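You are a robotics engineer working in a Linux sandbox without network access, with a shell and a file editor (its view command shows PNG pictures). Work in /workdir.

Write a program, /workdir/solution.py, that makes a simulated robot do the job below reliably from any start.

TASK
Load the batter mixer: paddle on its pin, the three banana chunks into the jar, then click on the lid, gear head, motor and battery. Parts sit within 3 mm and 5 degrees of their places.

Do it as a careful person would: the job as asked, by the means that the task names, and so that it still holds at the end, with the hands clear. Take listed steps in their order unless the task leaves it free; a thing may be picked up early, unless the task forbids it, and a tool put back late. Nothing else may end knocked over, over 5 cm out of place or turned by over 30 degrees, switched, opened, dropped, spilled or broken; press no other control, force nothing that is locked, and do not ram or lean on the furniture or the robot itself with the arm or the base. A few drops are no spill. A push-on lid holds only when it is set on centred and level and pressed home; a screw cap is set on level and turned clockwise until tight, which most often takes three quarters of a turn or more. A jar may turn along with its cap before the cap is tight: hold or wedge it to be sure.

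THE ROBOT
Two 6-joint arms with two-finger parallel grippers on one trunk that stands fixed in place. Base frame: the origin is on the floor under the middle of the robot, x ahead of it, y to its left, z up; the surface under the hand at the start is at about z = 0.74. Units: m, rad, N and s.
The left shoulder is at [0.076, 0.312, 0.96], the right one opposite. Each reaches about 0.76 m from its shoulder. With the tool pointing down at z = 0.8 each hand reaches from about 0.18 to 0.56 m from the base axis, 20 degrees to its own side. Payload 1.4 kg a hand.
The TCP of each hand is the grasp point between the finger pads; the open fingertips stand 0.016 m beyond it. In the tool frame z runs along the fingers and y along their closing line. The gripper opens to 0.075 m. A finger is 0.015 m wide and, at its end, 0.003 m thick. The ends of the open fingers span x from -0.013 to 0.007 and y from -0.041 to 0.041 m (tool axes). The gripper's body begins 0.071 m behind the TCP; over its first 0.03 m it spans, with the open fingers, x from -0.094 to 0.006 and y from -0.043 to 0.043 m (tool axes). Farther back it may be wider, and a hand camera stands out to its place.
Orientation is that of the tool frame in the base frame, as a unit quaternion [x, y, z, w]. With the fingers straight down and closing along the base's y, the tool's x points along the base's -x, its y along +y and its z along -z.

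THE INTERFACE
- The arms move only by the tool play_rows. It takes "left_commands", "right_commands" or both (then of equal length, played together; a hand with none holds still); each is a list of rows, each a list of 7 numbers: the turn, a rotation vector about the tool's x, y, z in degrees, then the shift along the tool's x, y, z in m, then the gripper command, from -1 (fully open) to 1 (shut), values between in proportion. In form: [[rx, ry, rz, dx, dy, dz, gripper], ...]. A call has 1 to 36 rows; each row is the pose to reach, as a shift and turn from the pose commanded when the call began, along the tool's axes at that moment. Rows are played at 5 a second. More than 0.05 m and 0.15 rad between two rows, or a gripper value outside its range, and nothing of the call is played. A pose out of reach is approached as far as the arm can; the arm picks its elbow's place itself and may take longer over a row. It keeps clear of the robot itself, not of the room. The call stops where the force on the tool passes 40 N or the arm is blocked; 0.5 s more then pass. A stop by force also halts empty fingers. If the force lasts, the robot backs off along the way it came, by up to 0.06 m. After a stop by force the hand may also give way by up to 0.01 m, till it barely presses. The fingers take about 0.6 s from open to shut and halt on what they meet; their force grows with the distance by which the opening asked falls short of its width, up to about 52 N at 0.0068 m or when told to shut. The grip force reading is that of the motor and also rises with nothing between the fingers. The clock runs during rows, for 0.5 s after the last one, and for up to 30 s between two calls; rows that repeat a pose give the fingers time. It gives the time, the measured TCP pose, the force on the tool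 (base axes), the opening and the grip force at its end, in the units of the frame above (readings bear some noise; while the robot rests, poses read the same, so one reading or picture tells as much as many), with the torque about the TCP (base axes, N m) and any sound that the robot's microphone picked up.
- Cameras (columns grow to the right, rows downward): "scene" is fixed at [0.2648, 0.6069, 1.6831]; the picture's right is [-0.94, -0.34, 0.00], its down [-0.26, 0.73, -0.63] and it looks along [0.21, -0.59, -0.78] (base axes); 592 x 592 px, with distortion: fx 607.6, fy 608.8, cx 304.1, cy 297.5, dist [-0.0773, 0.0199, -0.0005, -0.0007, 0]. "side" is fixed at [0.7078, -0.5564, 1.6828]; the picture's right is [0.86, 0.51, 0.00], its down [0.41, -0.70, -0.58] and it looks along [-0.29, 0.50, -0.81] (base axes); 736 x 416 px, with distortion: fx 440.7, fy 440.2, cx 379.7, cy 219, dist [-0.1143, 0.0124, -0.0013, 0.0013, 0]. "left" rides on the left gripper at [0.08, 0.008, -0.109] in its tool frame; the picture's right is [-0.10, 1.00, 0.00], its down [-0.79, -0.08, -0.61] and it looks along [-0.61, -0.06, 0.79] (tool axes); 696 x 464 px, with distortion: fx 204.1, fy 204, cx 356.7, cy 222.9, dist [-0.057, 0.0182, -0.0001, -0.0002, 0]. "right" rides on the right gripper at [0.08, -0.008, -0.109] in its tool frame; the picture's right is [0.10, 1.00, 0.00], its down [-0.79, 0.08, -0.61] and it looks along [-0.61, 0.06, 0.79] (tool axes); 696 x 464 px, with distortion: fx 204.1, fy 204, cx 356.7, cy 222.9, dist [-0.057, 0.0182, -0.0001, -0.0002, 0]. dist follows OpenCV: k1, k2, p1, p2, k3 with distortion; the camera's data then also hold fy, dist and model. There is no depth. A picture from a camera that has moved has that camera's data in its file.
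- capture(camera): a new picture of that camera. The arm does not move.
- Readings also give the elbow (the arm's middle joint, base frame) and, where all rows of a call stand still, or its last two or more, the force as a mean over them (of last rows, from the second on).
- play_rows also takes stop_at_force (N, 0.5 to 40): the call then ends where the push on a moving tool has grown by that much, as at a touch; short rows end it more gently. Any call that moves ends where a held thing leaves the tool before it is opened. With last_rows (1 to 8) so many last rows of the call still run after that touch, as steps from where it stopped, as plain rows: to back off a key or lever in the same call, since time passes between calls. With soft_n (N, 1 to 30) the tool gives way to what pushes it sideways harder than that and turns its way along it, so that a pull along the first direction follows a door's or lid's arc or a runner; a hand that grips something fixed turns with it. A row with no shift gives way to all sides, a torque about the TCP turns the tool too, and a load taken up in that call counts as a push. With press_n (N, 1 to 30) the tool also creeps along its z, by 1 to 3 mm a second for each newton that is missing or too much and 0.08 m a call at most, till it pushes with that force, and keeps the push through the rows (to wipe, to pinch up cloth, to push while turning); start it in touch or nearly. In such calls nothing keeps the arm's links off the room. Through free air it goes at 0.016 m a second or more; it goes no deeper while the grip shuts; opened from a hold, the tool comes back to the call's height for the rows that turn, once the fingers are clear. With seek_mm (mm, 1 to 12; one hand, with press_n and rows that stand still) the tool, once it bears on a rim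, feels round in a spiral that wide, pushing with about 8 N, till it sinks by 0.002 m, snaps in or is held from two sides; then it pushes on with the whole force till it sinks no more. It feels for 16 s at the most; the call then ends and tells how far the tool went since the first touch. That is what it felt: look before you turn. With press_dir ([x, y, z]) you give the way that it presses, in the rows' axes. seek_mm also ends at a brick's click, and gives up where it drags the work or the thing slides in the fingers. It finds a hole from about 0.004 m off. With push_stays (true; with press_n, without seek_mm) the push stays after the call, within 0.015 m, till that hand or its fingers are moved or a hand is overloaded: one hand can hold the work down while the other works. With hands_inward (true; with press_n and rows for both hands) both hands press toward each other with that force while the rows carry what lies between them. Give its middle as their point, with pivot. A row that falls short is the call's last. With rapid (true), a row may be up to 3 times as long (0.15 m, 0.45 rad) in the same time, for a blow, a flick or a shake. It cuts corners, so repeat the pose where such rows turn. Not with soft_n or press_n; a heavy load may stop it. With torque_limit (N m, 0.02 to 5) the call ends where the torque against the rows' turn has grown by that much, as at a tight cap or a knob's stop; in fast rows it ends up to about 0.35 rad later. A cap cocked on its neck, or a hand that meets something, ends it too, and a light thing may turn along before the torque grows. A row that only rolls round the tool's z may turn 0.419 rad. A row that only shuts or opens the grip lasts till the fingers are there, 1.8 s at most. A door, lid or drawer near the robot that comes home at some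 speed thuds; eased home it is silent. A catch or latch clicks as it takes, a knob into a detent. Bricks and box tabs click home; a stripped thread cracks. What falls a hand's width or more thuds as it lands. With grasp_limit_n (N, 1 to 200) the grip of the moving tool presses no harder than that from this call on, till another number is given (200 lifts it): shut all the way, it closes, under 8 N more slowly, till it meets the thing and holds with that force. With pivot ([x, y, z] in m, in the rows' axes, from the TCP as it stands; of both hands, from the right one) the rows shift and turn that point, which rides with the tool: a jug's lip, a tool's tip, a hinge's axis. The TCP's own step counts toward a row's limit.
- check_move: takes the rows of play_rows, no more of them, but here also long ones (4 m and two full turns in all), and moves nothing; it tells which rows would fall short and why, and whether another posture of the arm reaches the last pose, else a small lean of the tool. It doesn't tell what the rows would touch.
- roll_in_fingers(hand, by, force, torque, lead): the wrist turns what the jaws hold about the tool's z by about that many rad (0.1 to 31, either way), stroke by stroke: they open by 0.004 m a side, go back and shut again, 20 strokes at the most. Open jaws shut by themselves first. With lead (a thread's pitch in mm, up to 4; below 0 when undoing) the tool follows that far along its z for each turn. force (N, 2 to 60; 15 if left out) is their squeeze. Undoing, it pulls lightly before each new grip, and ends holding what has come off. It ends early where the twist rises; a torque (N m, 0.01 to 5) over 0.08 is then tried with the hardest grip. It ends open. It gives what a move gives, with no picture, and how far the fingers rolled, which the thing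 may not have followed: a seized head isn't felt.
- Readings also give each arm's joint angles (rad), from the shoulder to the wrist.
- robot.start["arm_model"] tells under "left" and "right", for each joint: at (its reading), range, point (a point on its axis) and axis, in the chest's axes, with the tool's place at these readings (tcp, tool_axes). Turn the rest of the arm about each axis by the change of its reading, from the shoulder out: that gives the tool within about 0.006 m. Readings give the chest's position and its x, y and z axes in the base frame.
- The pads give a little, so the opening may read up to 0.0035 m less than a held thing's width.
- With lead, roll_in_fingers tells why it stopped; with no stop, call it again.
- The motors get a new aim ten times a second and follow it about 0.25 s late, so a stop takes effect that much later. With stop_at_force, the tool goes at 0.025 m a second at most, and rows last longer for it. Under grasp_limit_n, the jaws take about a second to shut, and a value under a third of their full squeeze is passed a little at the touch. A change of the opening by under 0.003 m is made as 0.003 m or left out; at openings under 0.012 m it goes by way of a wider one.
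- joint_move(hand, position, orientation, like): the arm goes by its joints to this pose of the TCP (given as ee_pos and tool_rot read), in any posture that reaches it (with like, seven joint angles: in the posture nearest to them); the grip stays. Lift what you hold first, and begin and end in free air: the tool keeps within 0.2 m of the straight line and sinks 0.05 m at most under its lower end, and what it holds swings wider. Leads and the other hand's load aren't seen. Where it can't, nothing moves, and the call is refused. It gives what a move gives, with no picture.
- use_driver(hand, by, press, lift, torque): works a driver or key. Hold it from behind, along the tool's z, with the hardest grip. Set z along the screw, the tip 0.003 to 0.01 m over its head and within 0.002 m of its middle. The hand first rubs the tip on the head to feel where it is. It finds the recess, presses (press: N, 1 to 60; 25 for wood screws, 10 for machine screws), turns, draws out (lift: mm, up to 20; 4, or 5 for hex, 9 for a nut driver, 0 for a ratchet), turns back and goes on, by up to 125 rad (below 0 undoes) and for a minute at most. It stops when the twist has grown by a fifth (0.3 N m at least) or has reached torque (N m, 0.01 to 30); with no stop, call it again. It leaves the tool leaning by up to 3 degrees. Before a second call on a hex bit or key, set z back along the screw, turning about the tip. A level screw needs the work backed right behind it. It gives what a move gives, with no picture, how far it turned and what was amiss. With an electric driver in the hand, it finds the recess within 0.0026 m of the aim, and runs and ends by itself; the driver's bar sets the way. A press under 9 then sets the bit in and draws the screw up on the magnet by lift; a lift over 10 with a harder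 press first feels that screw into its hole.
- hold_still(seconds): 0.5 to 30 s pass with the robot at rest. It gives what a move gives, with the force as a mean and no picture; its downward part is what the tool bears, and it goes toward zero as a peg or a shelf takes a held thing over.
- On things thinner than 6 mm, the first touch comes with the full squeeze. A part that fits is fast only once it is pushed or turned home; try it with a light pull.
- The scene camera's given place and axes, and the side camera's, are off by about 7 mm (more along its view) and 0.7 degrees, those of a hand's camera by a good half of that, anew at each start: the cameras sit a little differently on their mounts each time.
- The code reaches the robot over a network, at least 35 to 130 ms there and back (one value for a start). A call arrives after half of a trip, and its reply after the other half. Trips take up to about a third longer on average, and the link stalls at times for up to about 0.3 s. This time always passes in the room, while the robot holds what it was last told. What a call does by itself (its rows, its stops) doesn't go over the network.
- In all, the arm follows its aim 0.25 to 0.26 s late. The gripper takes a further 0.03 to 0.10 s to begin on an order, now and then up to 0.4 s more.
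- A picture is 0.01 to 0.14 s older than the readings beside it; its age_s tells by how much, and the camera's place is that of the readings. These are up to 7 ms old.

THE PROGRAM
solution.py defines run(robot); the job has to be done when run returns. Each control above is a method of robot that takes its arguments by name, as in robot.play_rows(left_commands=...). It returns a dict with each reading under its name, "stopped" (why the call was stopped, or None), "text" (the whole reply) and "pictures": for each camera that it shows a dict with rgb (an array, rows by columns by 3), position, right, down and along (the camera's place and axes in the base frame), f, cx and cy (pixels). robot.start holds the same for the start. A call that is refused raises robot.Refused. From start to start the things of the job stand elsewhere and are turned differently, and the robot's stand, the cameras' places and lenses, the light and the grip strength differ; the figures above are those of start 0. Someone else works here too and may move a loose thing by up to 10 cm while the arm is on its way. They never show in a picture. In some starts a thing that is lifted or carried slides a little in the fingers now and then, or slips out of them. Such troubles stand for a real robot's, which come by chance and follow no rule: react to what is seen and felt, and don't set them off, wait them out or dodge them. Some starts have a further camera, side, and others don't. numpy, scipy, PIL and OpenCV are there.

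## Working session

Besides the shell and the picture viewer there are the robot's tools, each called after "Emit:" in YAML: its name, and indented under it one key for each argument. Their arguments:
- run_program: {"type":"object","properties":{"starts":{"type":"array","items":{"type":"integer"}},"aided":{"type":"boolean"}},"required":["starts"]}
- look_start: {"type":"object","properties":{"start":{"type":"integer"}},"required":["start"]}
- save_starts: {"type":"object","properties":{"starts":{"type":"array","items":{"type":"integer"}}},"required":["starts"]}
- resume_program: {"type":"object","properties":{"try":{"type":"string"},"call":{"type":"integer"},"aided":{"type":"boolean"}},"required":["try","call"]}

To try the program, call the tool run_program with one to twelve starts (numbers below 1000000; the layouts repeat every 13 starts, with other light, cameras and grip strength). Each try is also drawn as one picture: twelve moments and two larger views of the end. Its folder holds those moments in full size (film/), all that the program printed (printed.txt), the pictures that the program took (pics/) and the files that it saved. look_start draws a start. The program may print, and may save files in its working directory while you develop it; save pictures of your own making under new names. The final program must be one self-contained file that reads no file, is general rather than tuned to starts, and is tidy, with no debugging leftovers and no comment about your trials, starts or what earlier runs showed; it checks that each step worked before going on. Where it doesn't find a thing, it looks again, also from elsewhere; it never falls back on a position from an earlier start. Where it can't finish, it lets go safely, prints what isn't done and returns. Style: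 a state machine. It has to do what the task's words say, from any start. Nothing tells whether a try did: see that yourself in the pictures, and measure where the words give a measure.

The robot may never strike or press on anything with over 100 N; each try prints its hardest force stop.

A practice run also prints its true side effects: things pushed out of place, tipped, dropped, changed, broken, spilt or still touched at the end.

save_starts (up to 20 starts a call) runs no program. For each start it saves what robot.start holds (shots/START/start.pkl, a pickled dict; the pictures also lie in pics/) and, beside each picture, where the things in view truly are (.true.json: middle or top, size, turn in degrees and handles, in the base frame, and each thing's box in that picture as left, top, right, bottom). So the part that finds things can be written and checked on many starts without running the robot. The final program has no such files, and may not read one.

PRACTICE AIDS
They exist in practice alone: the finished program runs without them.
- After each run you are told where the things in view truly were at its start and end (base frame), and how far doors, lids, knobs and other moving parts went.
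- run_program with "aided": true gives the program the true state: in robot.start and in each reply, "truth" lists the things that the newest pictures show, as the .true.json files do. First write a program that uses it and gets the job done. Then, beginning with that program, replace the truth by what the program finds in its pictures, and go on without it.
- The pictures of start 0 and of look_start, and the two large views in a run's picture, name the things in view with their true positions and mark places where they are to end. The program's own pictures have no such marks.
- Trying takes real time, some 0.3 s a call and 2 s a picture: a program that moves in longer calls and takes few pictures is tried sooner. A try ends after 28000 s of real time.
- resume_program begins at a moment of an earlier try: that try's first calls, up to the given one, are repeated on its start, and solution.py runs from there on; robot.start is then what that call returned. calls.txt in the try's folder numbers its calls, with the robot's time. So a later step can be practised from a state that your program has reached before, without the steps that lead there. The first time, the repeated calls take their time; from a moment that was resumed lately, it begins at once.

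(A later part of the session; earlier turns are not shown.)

View /tmp/s.png

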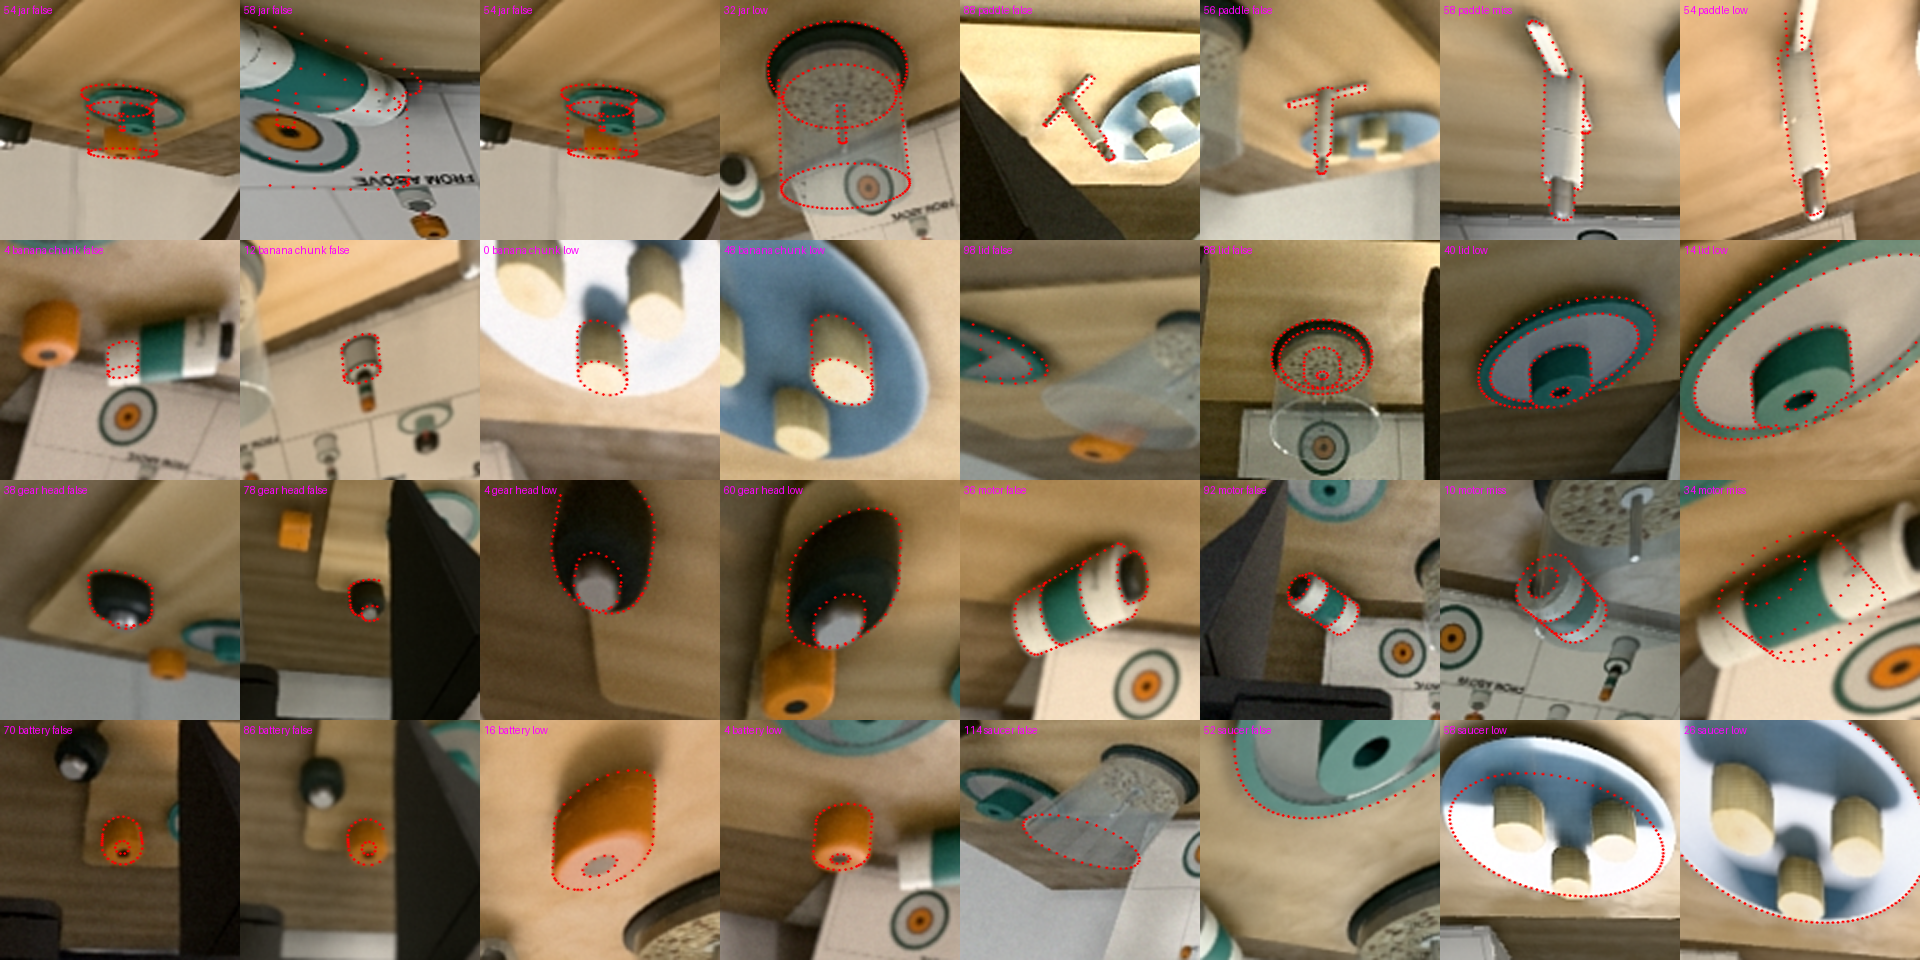

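```bash
cd /workdir; wc -l src/*.py dev/*.py; cat src/p1_math.py src/p2_shapes.py
```

```text
   887 src/all.py
   142 src/p1_math.py
   284 src/p2_shapes.py
   461 src/p3_vision.py
    51 dev/ba.py
    70 dev/base.py
    19 dev/c1.py
    31 dev/c2.py
    12 dev/c3.py
   126 dev/cal.py
    31 dev/d1.py
    22 dev/d2.py
    14 dev/d3.py
    18 dev/e1.py
    37 dev/e2.py
    16 dev/e3.py
    29 dev/e4.py
    68 dev/e5.py
    13 dev/e6.py
    24 dev/g1.py
    37 dev/k1.py
    48 dev/k2.py
     6 dev/lay.py
    27 dev/lib.py
    16 dev/plot.py
    24 dev/show.py
     8 dev/t1.py
    42 dev/t2.py
    10 dev/t3.py
    42 dev/t4.py
    18 dev/t5.py
    37 dev/t6.py
    36 dev/xp.py
  2706 total
import itertools

import cv2
import numpy as np
from scipy.spatial import ConvexHull
from scipy.spatial.transform import Rotation

MM = 0.001
DEG = np.pi / 180
UP = np.array([0.0, 0.0, 1.0])


# ---------------------------------------------------------------- geometry

def unit(v):
    v = np.asarray(v, float)
    return v / np.maximum(np.linalg.norm(v, axis=-1, keepdims=True), 1e-12)


def turn(vector):
    return cv2.Rodrigues(np.asarray(vector, float))[0]


def turn_vector(R):
    return Rotation.from_matrix(R).as_rotvec()


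def turn_between(a, b):
    normal = np.cross(a, b)
    return turn(unit(normal) * np.arctan2(np.linalg.norm(normal), a @ b))


def angle_between(a, b):
    return np.arctan2(np.linalg.norm(np.cross(a, b)), a @ b)


def rx(a):
    c, s = np.cos(a), np.sin(a)
    return np.array([[1, 0, 0], [0, c, -s], [0, s, c]])


def ry(a):
    c, s = np.cos(a), np.sin(a)
    return np.array([[c, 0, s], [0, 1, 0], [-s, 0, c]])


def rz(a):
    c, s = np.cos(a), np.sin(a)
    return np.array([[c, -s, 0], [s, c, 0], [0, 0, 1]])


def pose(R=None, p=(0, 0, 0)):
    T = np.eye(4)
    T[:3, 3] = p
    if R is not None:
        T[:3, :3] = R
    return T


def inverse(T):
    return pose(T[:3, :3].T, -T[:3, :3].T @ T[:3, 3])


def apply(T, points):
    return np.asarray(points) @ T[:3, :3].T + T[:3, 3]


def shifted(T, by):
    return pose(T[:3, :3], T[:3, 3] + by)


def lifted(T, height):
    return shifted(T, UP * height)


def leaning(heading, tilt):
    """Tool axes with the fingers down, then pitched forward along the heading."""
    return rz(heading) @ ry(np.pi - tilt)


# ---------------------------------------------------------------- kinematics

SIDES = {"left": -1.0, "right": 1.0}
JOINT_LOW = np.array([-2.583, -1.536, 0.24, -1.536, 0.035, -2.059])
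JOINT_HIGH = np.array([3.019, 2.059, 3.054, 1.536, 3.107, 2.059])
UPPER_ARM, FOREARM, WRIST = 0.264, np.array([0.245, 0.0, 0.06]), 0.074
TCP_FROM_WRIST = np.array([0.044, 0.0, 0.1663])
TOOL_AXES = ry(np.pi / 2)


def shoulder(side):
    return np.array([0.06, -0.3 * SIDES[side], 0.96])


def bearing(side, point):
    offset = point - shoulder(side)
    return np.arctan2(offset[1], offset[0])


def chain(side, q):
    """The tool's pose, a point on each joint's axis, and those axes."""
    s = SIDES[side]
    base = rz(s * q[0])
    points = [shoulder(side), shoulder(side) + base[:, 0] * 0.02]
    points.append(points[-1] + base @ ry(q[1])[:, 2] * UPPER_ARM)
    points.append(points[-1] + base @ ry(q[1] + q[2] - np.pi / 2) @ FOREARM)
    pitched = base @ ry(q[1] + q[2] + q[3] - np.pi / 2)
    points += [points[-1] + pitched[:, 0] * WRIST] * 2
    R = pitched @ rz(-s * (q[4] - np.pi / 2)) @ rx(s * q[5]) @ TOOL_AXES
    axes = [s * UP, base[:, 1], base[:, 1], base[:, 1], -s * pitched[:, 2], s * R[:, 2]]
    return pose(R, points[-1] + R @ TCP_FROM_WRIST), np.array(points), np.array(axes)


def forward(side, q):
    return chain(side, q)[0]


def jacobian(side, q, point):
    """Speed of a point that rides with the tool, and the tool's spin, for each joint."""
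    _, points, axes = chain(side, q)
    return np.vstack([np.cross(axes, point - points).T, axes.T])


def solve_joints(side, T):
    """The joint angles for a tool pose, or None if the arm is too short."""
    s, R = SIDES[side], T[:3, :3]
    wrist = T[:3, 3] - R @ TCP_FROM_WRIST - shoulder(side)
    swing = np.arctan2(wrist[1], wrist[0])
    base = rz(swing)
    along, wrist = base.T @ R[:, 2], base.T @ wrist
    yaw, pitch = np.arcsin(np.clip(along[1], -1, 1)), np.arctan2(-along[2], along[0])
    out, up = wrist[0] - 0.02 - WRIST * np.cos(pitch), wrist[2] + WRIST * np.sin(pitch)
    forearm = np.linalg.norm(FOREARM)
    cosine = (out ** 2 + up ** 2 - UPPER_ARM ** 2 - forearm ** 2) / (2 * UPPER_ARM * forearm)
    if abs(cosine) > 1:
        return None
    bend = np.arccos(cosine)
    lift = np.arctan2(out, up) - np.arctan2(forearm * np.sin(bend), UPPER_ARM + forearm * cosine)
    elbow = bend + np.arctan2(FOREARM[2], FOREARM[0])
    nod = (pitch - lift - elbow + 1.5 * np.pi) % (2 * np.pi) - np.pi
    roll = (base @ ry(pitch) @ rz(yaw)).T @ R @ TOOL_AXES.T
    return np.array([s * swing, lift, elbow, nod, np.pi / 2 - s * yaw, s * np.arctan2(roll[2, 1], roll[1, 1])])


# ---------------------------------------------------------------- shapes

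ANY, TEAL, ORANGE, DARK, WHITE, BANANA, BLUE = range(7)


class Outline:
    """Points on a shape's edges, their direction, the way into the shape, and the paint on that side."""

    def __init__(self, points, tangents, inwards, paints):
        self.points, self.tangents, self.inwards, self.paints = points, tangents, inwards, paints


class Turned:
    """A body of revolution, from rows of (radius mm, height mm, paint of the next face, marks).

    The rows run from the middle of the underside outward, up and back in.
    Marks: "+" the crease shows, "o" the circle always shows (glass), "-" the circle is of no use,
    "x" the next face's flanks are of no use.
    """

    CELL, BORDER = 0.25 * MM, 240

    def __init__(self, rows, opaque=None, bulk=None):
        self.profile = np.array([row[:2] for row in rows], float) * MM
        self.paints = [row[2] for row in rows]
        self.marks = [row[3] if len(row) > 3 else "" for row in rows]
        self.runs = unit(np.diff(self.profile, axis=0))
        self.normals = self.runs[:, ::-1] * [1, -1]
        self.radius, self.height = self.profile.max(axis=0)
        self.core = cv2.erode(self.section(opaque or rows), np.ones((7, 7), np.uint8))
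        solid = self.section(bulk or rows)
        self.field = self.CELL * (cv2.distanceTransform(1 - solid, cv2.DIST_L2, 5)
                                  - cv2.distanceTransform(solid, cv2.DIST_L2, 5))
        self.skin = self.dots(np.array([row[:2] for row in bulk or rows]) * MM)

    def section(self, rows):
        corners = np.array([row[:2] for row in rows], float) * MM / self.CELL
        corners = np.vstack([corners, corners[::-1] * [-1, 1]]) + [0, self.BORDER]
        size = np.ceil(corners.max(axis=0)).astype(int) + self.BORDER
        return cv2.fillPoly(np.zeros(size[::-1], np.uint8), [np.round(corners).astype(np.int32)], 1)

    def look_up(self, table, points):
        row = np.clip(points[..., 2] / self.CELL + self.BORDER + 0.5, 0, len(table) - 1)
        column = np.minimum(np.hypot(points[..., 0], points[..., 1]) / self.CELL + 0.5, table.shape[1] - 1)
        return table[row.astype(int), column.astype(int)]

    def distance(self, points):
        return self.look_up(self.field, points)

    @staticmethod
    def dots(profile):
        """Points all over a profile's surface."""
        rings = np.vstack([np.linspace(a, b, 1 + int(np.linalg.norm(b - a) / 0.012), endpoint=False)
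                           for a, b in zip(profile[:-1], profile[1:])])
        return np.array([(r * np.cos(angle), r * np.sin(angle), z) for r, z in rings
                         for angle in np.linspace(0, 2 * np.pi, int(min(4 + r / MM * 0.7, 24)), endpoint=False)])

    def hides(self, points, eye):
        hidden = np.zeros(len(points), bool)
        low = self.profile[:, 1].min()
        span = np.hypot(self.radius, (self.height - low) / 2)
        length = np.linalg.norm(eye - points, axis=1)
        rays = (eye - points) / length[:, None]
        middle = UP * (self.height + low) / 2 - points
        nearest = np.clip((middle * rays).sum(axis=1), 0, length)
        close = np.linalg.norm(middle - rays * nearest[:, None], axis=1) < span
        steps = np.clip(nearest[close, None] + np.linspace(-span, span, 60), 0, length[close, None])
        hidden[close] = self.look_up(self.core, points[close, None] + steps[..., None] * rays[close, None]).any(axis=1)
        return hidden

    def outline(self, eye, spacing):
        away, toward = max(np.hypot(eye[0], eye[1]), 1e-6), np.arctan2(eye[1], eye[0])
        pieces = []

        def add(place, angles, tangent, inward, paint):
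            table = np.empty((len(angles), 10))
            table[:, :2], table[:, 2], table[:, 3:6], table[:, 6:9], table[:, 9] = place, angles, tangent, inward, paint
            pieces.append(table)

        for i in range(1, len(self.runs)):
            (r, z), marks = self.profile[i], self.marks[i]
            (before, after), paints = self.runs[i - 1:i + 1], self.paints[i - 1:i + 1]
            if "-" not in marks:
                count = max(10, int(2 * np.pi * r / spacing))
                angles = (np.arange(count) + 0.5) * 2 * np.pi / count
                first, second = [n[0] * (away * np.cos(angles) - r) + n[1] * (eye[2] - z) > 0
                                 for n in self.normals[i - 1:i + 1]]
                convex = before[0] * after[1] - before[1] * after[0] > 0.01
                shown = ((first != second) & convex) | (first & second & ("+" in marks or paints[0] != paints[1]))
                shown |= "o" in marks
                later = second & (~first | ((paints[1] or 99) < (paints[0] or 99)))
                add((r, z), angles[shown & later], (0, 1, 0), (after[0], 0, after[1]), paints[1])
                add((r, z), angles[shown & ~later], (0, 1, 0), (-before[0], 0, -before[1]), paints[0])
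            n = self.normals[i]
            if n[0] > 0.3 and "x" not in marks:
                count = int(np.linalg.norm(self.profile[i + 1] - self.profile[i]) / spacing + 0.5)
                places = self.profile[i] + np.outer((np.arange(count) + 0.5) / max(count, 1),
                                                    self.profile[i + 1] - self.profile[i])
                cosine = (places[:, 0] - n[1] / n[0] * (eye[2] - places[:, 1])) / away
                places, cosine = places[abs(cosine) < 0.98], cosine[abs(cosine) < 0.98]
                for sign in (1, -1):
                    add(places, sign * np.arccos(cosine), (after[0], 0, after[1]), (-n[0], 0, -n[1]), paints[1])
        table = np.vstack(pieces)
        c, s = np.cos(table[:, 2] + toward), np.sin(table[:, 2] + toward)

        def swung(v):
            return np.column_stack([v[:, 0] * c - v[:, 1] * s, v[:, 0] * s + v[:, 1] * c, v[:, 2]])

        points = np.column_stack([table[:, 0] * c, table[:, 0] * s, table[:, 1]])
        return Outline(points, swung(table[:, 3:6]), swung(table[:, 6:9]), table[:, 9].astype(int))


class Crossed:
    """A body of revolution with a bar through it."""

    def __init__(self, stem, bar, place):
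        self.stem, self.bar, self.place, self.back = stem, bar, place, inverse(place)
        self.radius, self.height, self.distance = stem.radius, stem.height, stem.distance
        self.skin = np.vstack([stem.skin, apply(place, bar.skin)])

    def hides(self, points, eye):
        return self.stem.hides(points, eye) | self.bar.hides(apply(self.back, points), apply(self.back, eye))

    def outline(self, eye, spacing):
        stem, bar, R = self.stem.outline(eye, spacing), self.bar.outline(apply(self.back, eye), spacing), self.place[:3, :3]
        return Outline(np.vstack([stem.points, apply(self.place, bar.points)]), np.vstack([stem.tangents, bar.tangents @ R.T]),
                       np.vstack([stem.inwards, bar.inwards @ R.T]), np.concatenate([stem.paints, bar.paints]))


class Wire:
    """A shape known by straight runs of edge: (corner points, way into the shape), all of one paint."""

    def __init__(self, lines, paint):
        self.lines, self.paint = lines, paint

    def hides(self, points, eye):
        return np.zeros(len(points), bool)

    def outline(self, eye, spacing):
        rows = []
        for corners, inward in self.lines:
            for a, b in zip(corners[:-1], corners[1:]):
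                count = max(1, int(np.linalg.norm(b - a) / spacing))
                points = a + np.outer((np.arange(count) + 0.5) / count, b - a)
                rows.append(np.hstack([points, np.tile([*unit(b - a), *inward], (count, 1))]))
        rows = np.vstack(rows)
        return Outline(rows[:, :3], rows[:, 3:6], rows[:, 6:], np.full(len(rows), self.paint))


class Block:
    """A convex solid, from its corners in mm."""

    def __init__(self, corners, grain=10):
        corners = np.array(corners, float) * MM
        hull = ConvexHull(corners)
        self.planes = np.unique(hull.equations.round(7), axis=0)
        sides = {tuple(sorted(pair)) for face in hull.simplices for pair in itertools.combinations(face, 2)}
        points = np.vstack([np.linspace(corners[a], corners[b], 2 + int(np.linalg.norm(corners[a] - corners[b]) / MM / grain))
                            for a, b in sorted(sides)])
        spread = np.unique(np.round(points / (grain * MM)), axis=0, return_index=True)[1]
        self.points = np.vstack([corners[hull.vertices], points[spread]])

    def distance(self, points):
        return (points @ self.planes[:, :3].T + self.planes[:, 3]).max(axis=-1)

    def hides(self, points, eye, margin=1.5 * MM):
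        start = points @ self.planes[:, :3].T + self.planes[:, 3] - margin
        rate = (eye - points) @ self.planes[:, :3].T
        crossing = -start / np.where(abs(rate) < 1e-9, 1e-9, rate)
        enter = np.where(rate <= -1e-9, crossing, 0).max(axis=1)
        leave = np.where(rate > -1e-9, crossing, 1).min(axis=1)
        return np.maximum(enter, 0) < np.minimum(leave, 1)


def box(xs, ys, zs):
    return list(itertools.product(xs, ys, zs))


OPENING = 0.075
FINGER_BACK = np.array([(-6.3, 0.45, 14.3), (-9.7, 0.35, 10), (-15, 0.4, 4.1), (-20, 0.6, -1.9), (-25, 0.9, -7.5),
                        (-30.3, 1.3, -13.2), (-35.7, 1.75, -18.5), (-40, 1.85, -25)]) * MM
FINGER_FRONT = np.array([(7, 2.4, 15), (7, 4.75, 5.5), (7, 5.9, -0.3), (7, 7.2, -8.3), (7, 8.05, -12.2),
                         (7, 10.15, -17.3), (7, 14, -26.6), (7, 17.45, -35), (7, 20.55, -42.1), (7, 23.25, -49)]) * MM
FINGER_KNUCKLE = [(7, 0, -12), (7, 8, -12), (-29, 0, -12), (-29, 6, -12)]
FINGER = [box((-6, 7), (0, 2.4), (16,)) + FINGER_KNUCKLE,
          FINGER_KNUCKLE + box((7,), (0, 25), (-52, -70)) + box((-90,), (0, 10), (-56, -70))]
FINGERS = {sign: [Block(np.array(corners) * [1, sign, 1], grain) for corners, grain in zip(FINGER, (6, 14))]
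           for sign in (1, -1)}
PALM = Block(box((-94, 6), (-45, 45), (-62, -101)), 20)
CUFF = Block(box((-82, -6), (-36, 36), (-101, -200)), 30)


def camera_mount(side):
    s = -SIDES[side]
    u, _, v = np.linalg.svd(np.array([[-0.0975 * s, 0.9952, 0], [-0.7865, -0.0771 * s, -0.6128],
                                      [-0.61, -0.0598 * s, 0.7902]]).T)
    return pose(u @ v, [0.08, 0.008 * s, -0.109])


CAMERA_CASE = {side: Block(np.vstack([apply(camera_mount(side), np.array(box((-15, 15), (-15, 15), (-26, 2))) * MM) / MM,
                                      box((0,), (-10, 10), (-125, -150))]), 20) for side in SIDES}


def gripper_blocks(width):
    """The gripper's solids at an opening, each with its place in the tool's frame."""
    fingers = [(block, pose(p=(0, sign * width / 2, 0))) for sign in FINGERS for block in FINGERS[sign]]
    return fingers + [(PALM, pose()), (CUFF, pose())]


UPPER_LINK = Block(box((-42, 42), (-42, 42), (-30, 300)), 60)
FORE_LINK = Block(box((-42, 42), (-38, 38), (-40, 280)), 60)
WRIST_LINK = Block(box((-40, 40), (-38, 38), (-30, 110)), 40)


def arm_blocks(side, q, width):
    """All of an arm's solids, each with its pose."""
    T, points, axes = chain(side, q)
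    blocks = [(block, T @ place) for block, place in gripper_blocks(width)] + [(CAMERA_CASE[side], T)]
    for block, a, b in zip((WRIST_LINK, FORE_LINK, UPPER_LINK), points[3:0:-1], points[4:1:-1]):
        blocks.append((block, pose(np.column_stack([np.cross(axes[1], unit(b - a)), axes[1], unit(b - a)]), a)))
    return blocks


def finger_edges(width):
    """The edges of the fingers that the hand's own camera sees against the room."""
    lines = []
    for sign in (1, -1):
        for corners, inward in ((FINGER_BACK, 1), (FINGER_FRONT, -1)):
            lines.append(((corners + [0, width / 2, 0]) * [1, sign, 1], (0, inward * sign, 0)))
        tip = np.array([(7, 0.4, 15.6), (7, 2.2, 15.6)]) * MM
        lines.append(((tip + [0, width / 2, 0]) * [1, sign, 1], (0, 0, -1)))
    return Wire(lines, ANY)


class Kind:
    """A sort of thing: its shape, the patch of paint that gives it away, and how it is held and fitted.

    patch: (paint, height, inner radius, outer radius); grip: (radius, lowest and highest place for the pads);
    seat: the height of its foot over the jar's foot when home; travel: how far it slides in to get there. All in mm.
    """

    def __init__(self, name, shape, patch, grip=(0, 0, 0), seat=0, travel=0):
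        self.name, self.shape = name, shape
        self.paint, self.patch = patch[0], np.array(patch[1:]) * MM
        self.grip_radius, self.grip_low, self.grip_high = np.array(grip) * MM
        self.seat, self.travel = seat * MM, travel * MM


JAR = Kind("jar", Turned(
    [(0, 0, ANY), (58.1, 0, DARK), (58.1, 4.2, DARK), (50.1, 7, ANY, "-"), (53.5, 101, ANY, "o"), (51, 101, ANY, "-"),
     (47.6, 24.7, ANY, "o"), (8, 24.7, ANY, "-"), (8, 26.4, ANY, "-"), (3, 26.4, ANY, "-"), (3, 60, ANY), (0, 60, ANY)],
    opaque=[(0, 0), (58, 0), (58, 4.2), (47.6, 7), (47.6, 24.7), (0, 24.7)],
    bulk=[(0, 0), (58, 0), (58, 5), (51, 7), (54, 101), (50.5, 101), (47.5, 25), (0, 25)]), (DARK, 4, 48, 60))
SAUCER = Kind("saucer", Turned(
    [(0, 0, ANY), (50, 0, BLUE, "-x"), (75, 11, BLUE, "-x"), (75, 11.8, BLUE, "o"), (50, 5, BLUE, "-"), (0, 5, BLUE)],
    opaque=[(0, 0), (50, 0), (50, 4), (0, 4)]), (BLUE, 9, 40, 72))
PADDLE = Kind("paddle", Crossed(
    Turned([(0, 0, ANY), (8, 0, WHITE), (8, 69.7, WHITE), (5, 69.7, ANY, "-"), (5, 88, ANY, "-"), (3, 91.7, ANY),
            (0, 91.7, ANY)]),
    Turned([(0, -40, WHITE), (2.2, -39.3, WHITE), (3.4, -37, WHITE, "-"), (3.4, 37, WHITE, "-"), (2.2, 39.3, WHITE),
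            (0, 40, WHITE)]), pose(ry(np.pi / 2), UP * 7 * MM)),
    (WHITE, 38, 0, 9), (8, 52, 62), seat=26.4, travel=34)
CHUNK = Kind("banana chunk", Turned(
    [(0, 0, BANANA), (14.4, 0, BANANA), (14.4, 26.4, BANANA, "+"), (0, 26.4, BANANA)]), (BANANA, 16, 0, 13), (14.4, 12, 22))
LID = Kind("lid", Turned(
    [(0, 0, ANY), (49, 0, TEAL, "-x"), (49, 6.7, TEAL, "-"), (56.8, 6.7, TEAL), (56.8, 11, TEAL), (48, 10.3, ANY),
     (20, 10.1, TEAL), (20, 33.2, TEAL), (6.1, 33.2, ANY, "o"), (6.1, 20, ANY, "-"), (0, 20, ANY)]),
    (TEAL, 10, 46, 58), (20, 24, 31), seat=94, travel=7)
GEAR = Kind("gear head", Turned(
    [(0, 12, ANY), (20.5, 12, ANY, "-"), (20.5, 0, DARK, "-"), (25.8, 0, DARK), (25.8, 25.2, DARK), (23.5, 31.5, DARK),
     (11.9, 31.5, ANY), (11.9, 40, ANY), (9.8, 43.5, ANY), (0, 43.5, ANY)]), (DARK, 18, 0, 23), (25.8, 14, 24), seat=116, travel=12)
MOTOR = Kind("motor", Turned(
    [(0, 12, ANY), (12.5, 12, ANY, "-"), (12.5, 0, WHITE, "+"), (23.4, 0, WHITE), (23.4, 23.4, TEAL), (23.4, 55.5, WHITE),
     (23.4, 76.8, WHITE), (21.3, 77.9, WHITE), (14.8, 77.9, DARK), (14.8, 85.8, DARK), (12.1, 87.5, DARK), (0, 87.5, DARK)]),
    (TEAL, 39.5, 0, 16), (23.4, 30, 62), seat=148, travel=12)
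BATTERY = Kind("battery", Turned(
    [(0, 10, ANY), (16, 10, ANY, "-"), (16, 0, ORANGE, "+"), (23.45, 0, ORANGE), (23.45, 31.3, ORANGE), (22.2, 34, ORANGE),
     (19.65, 36, ORANGE), (8.1, 36, ANY), (0, 36, ANY)]), (ORANGE, 20, 0, 20), (23.45, 14, 27), seat=226, travel=10)

TABLE_TOP, BOARD_TOP = 0.740, 0.754
BOARD_SIZE = np.array([0.12, 0.43])
BOARD = Block(box((-120, 120), (-430, 430), (-14, 0)), 200)
```

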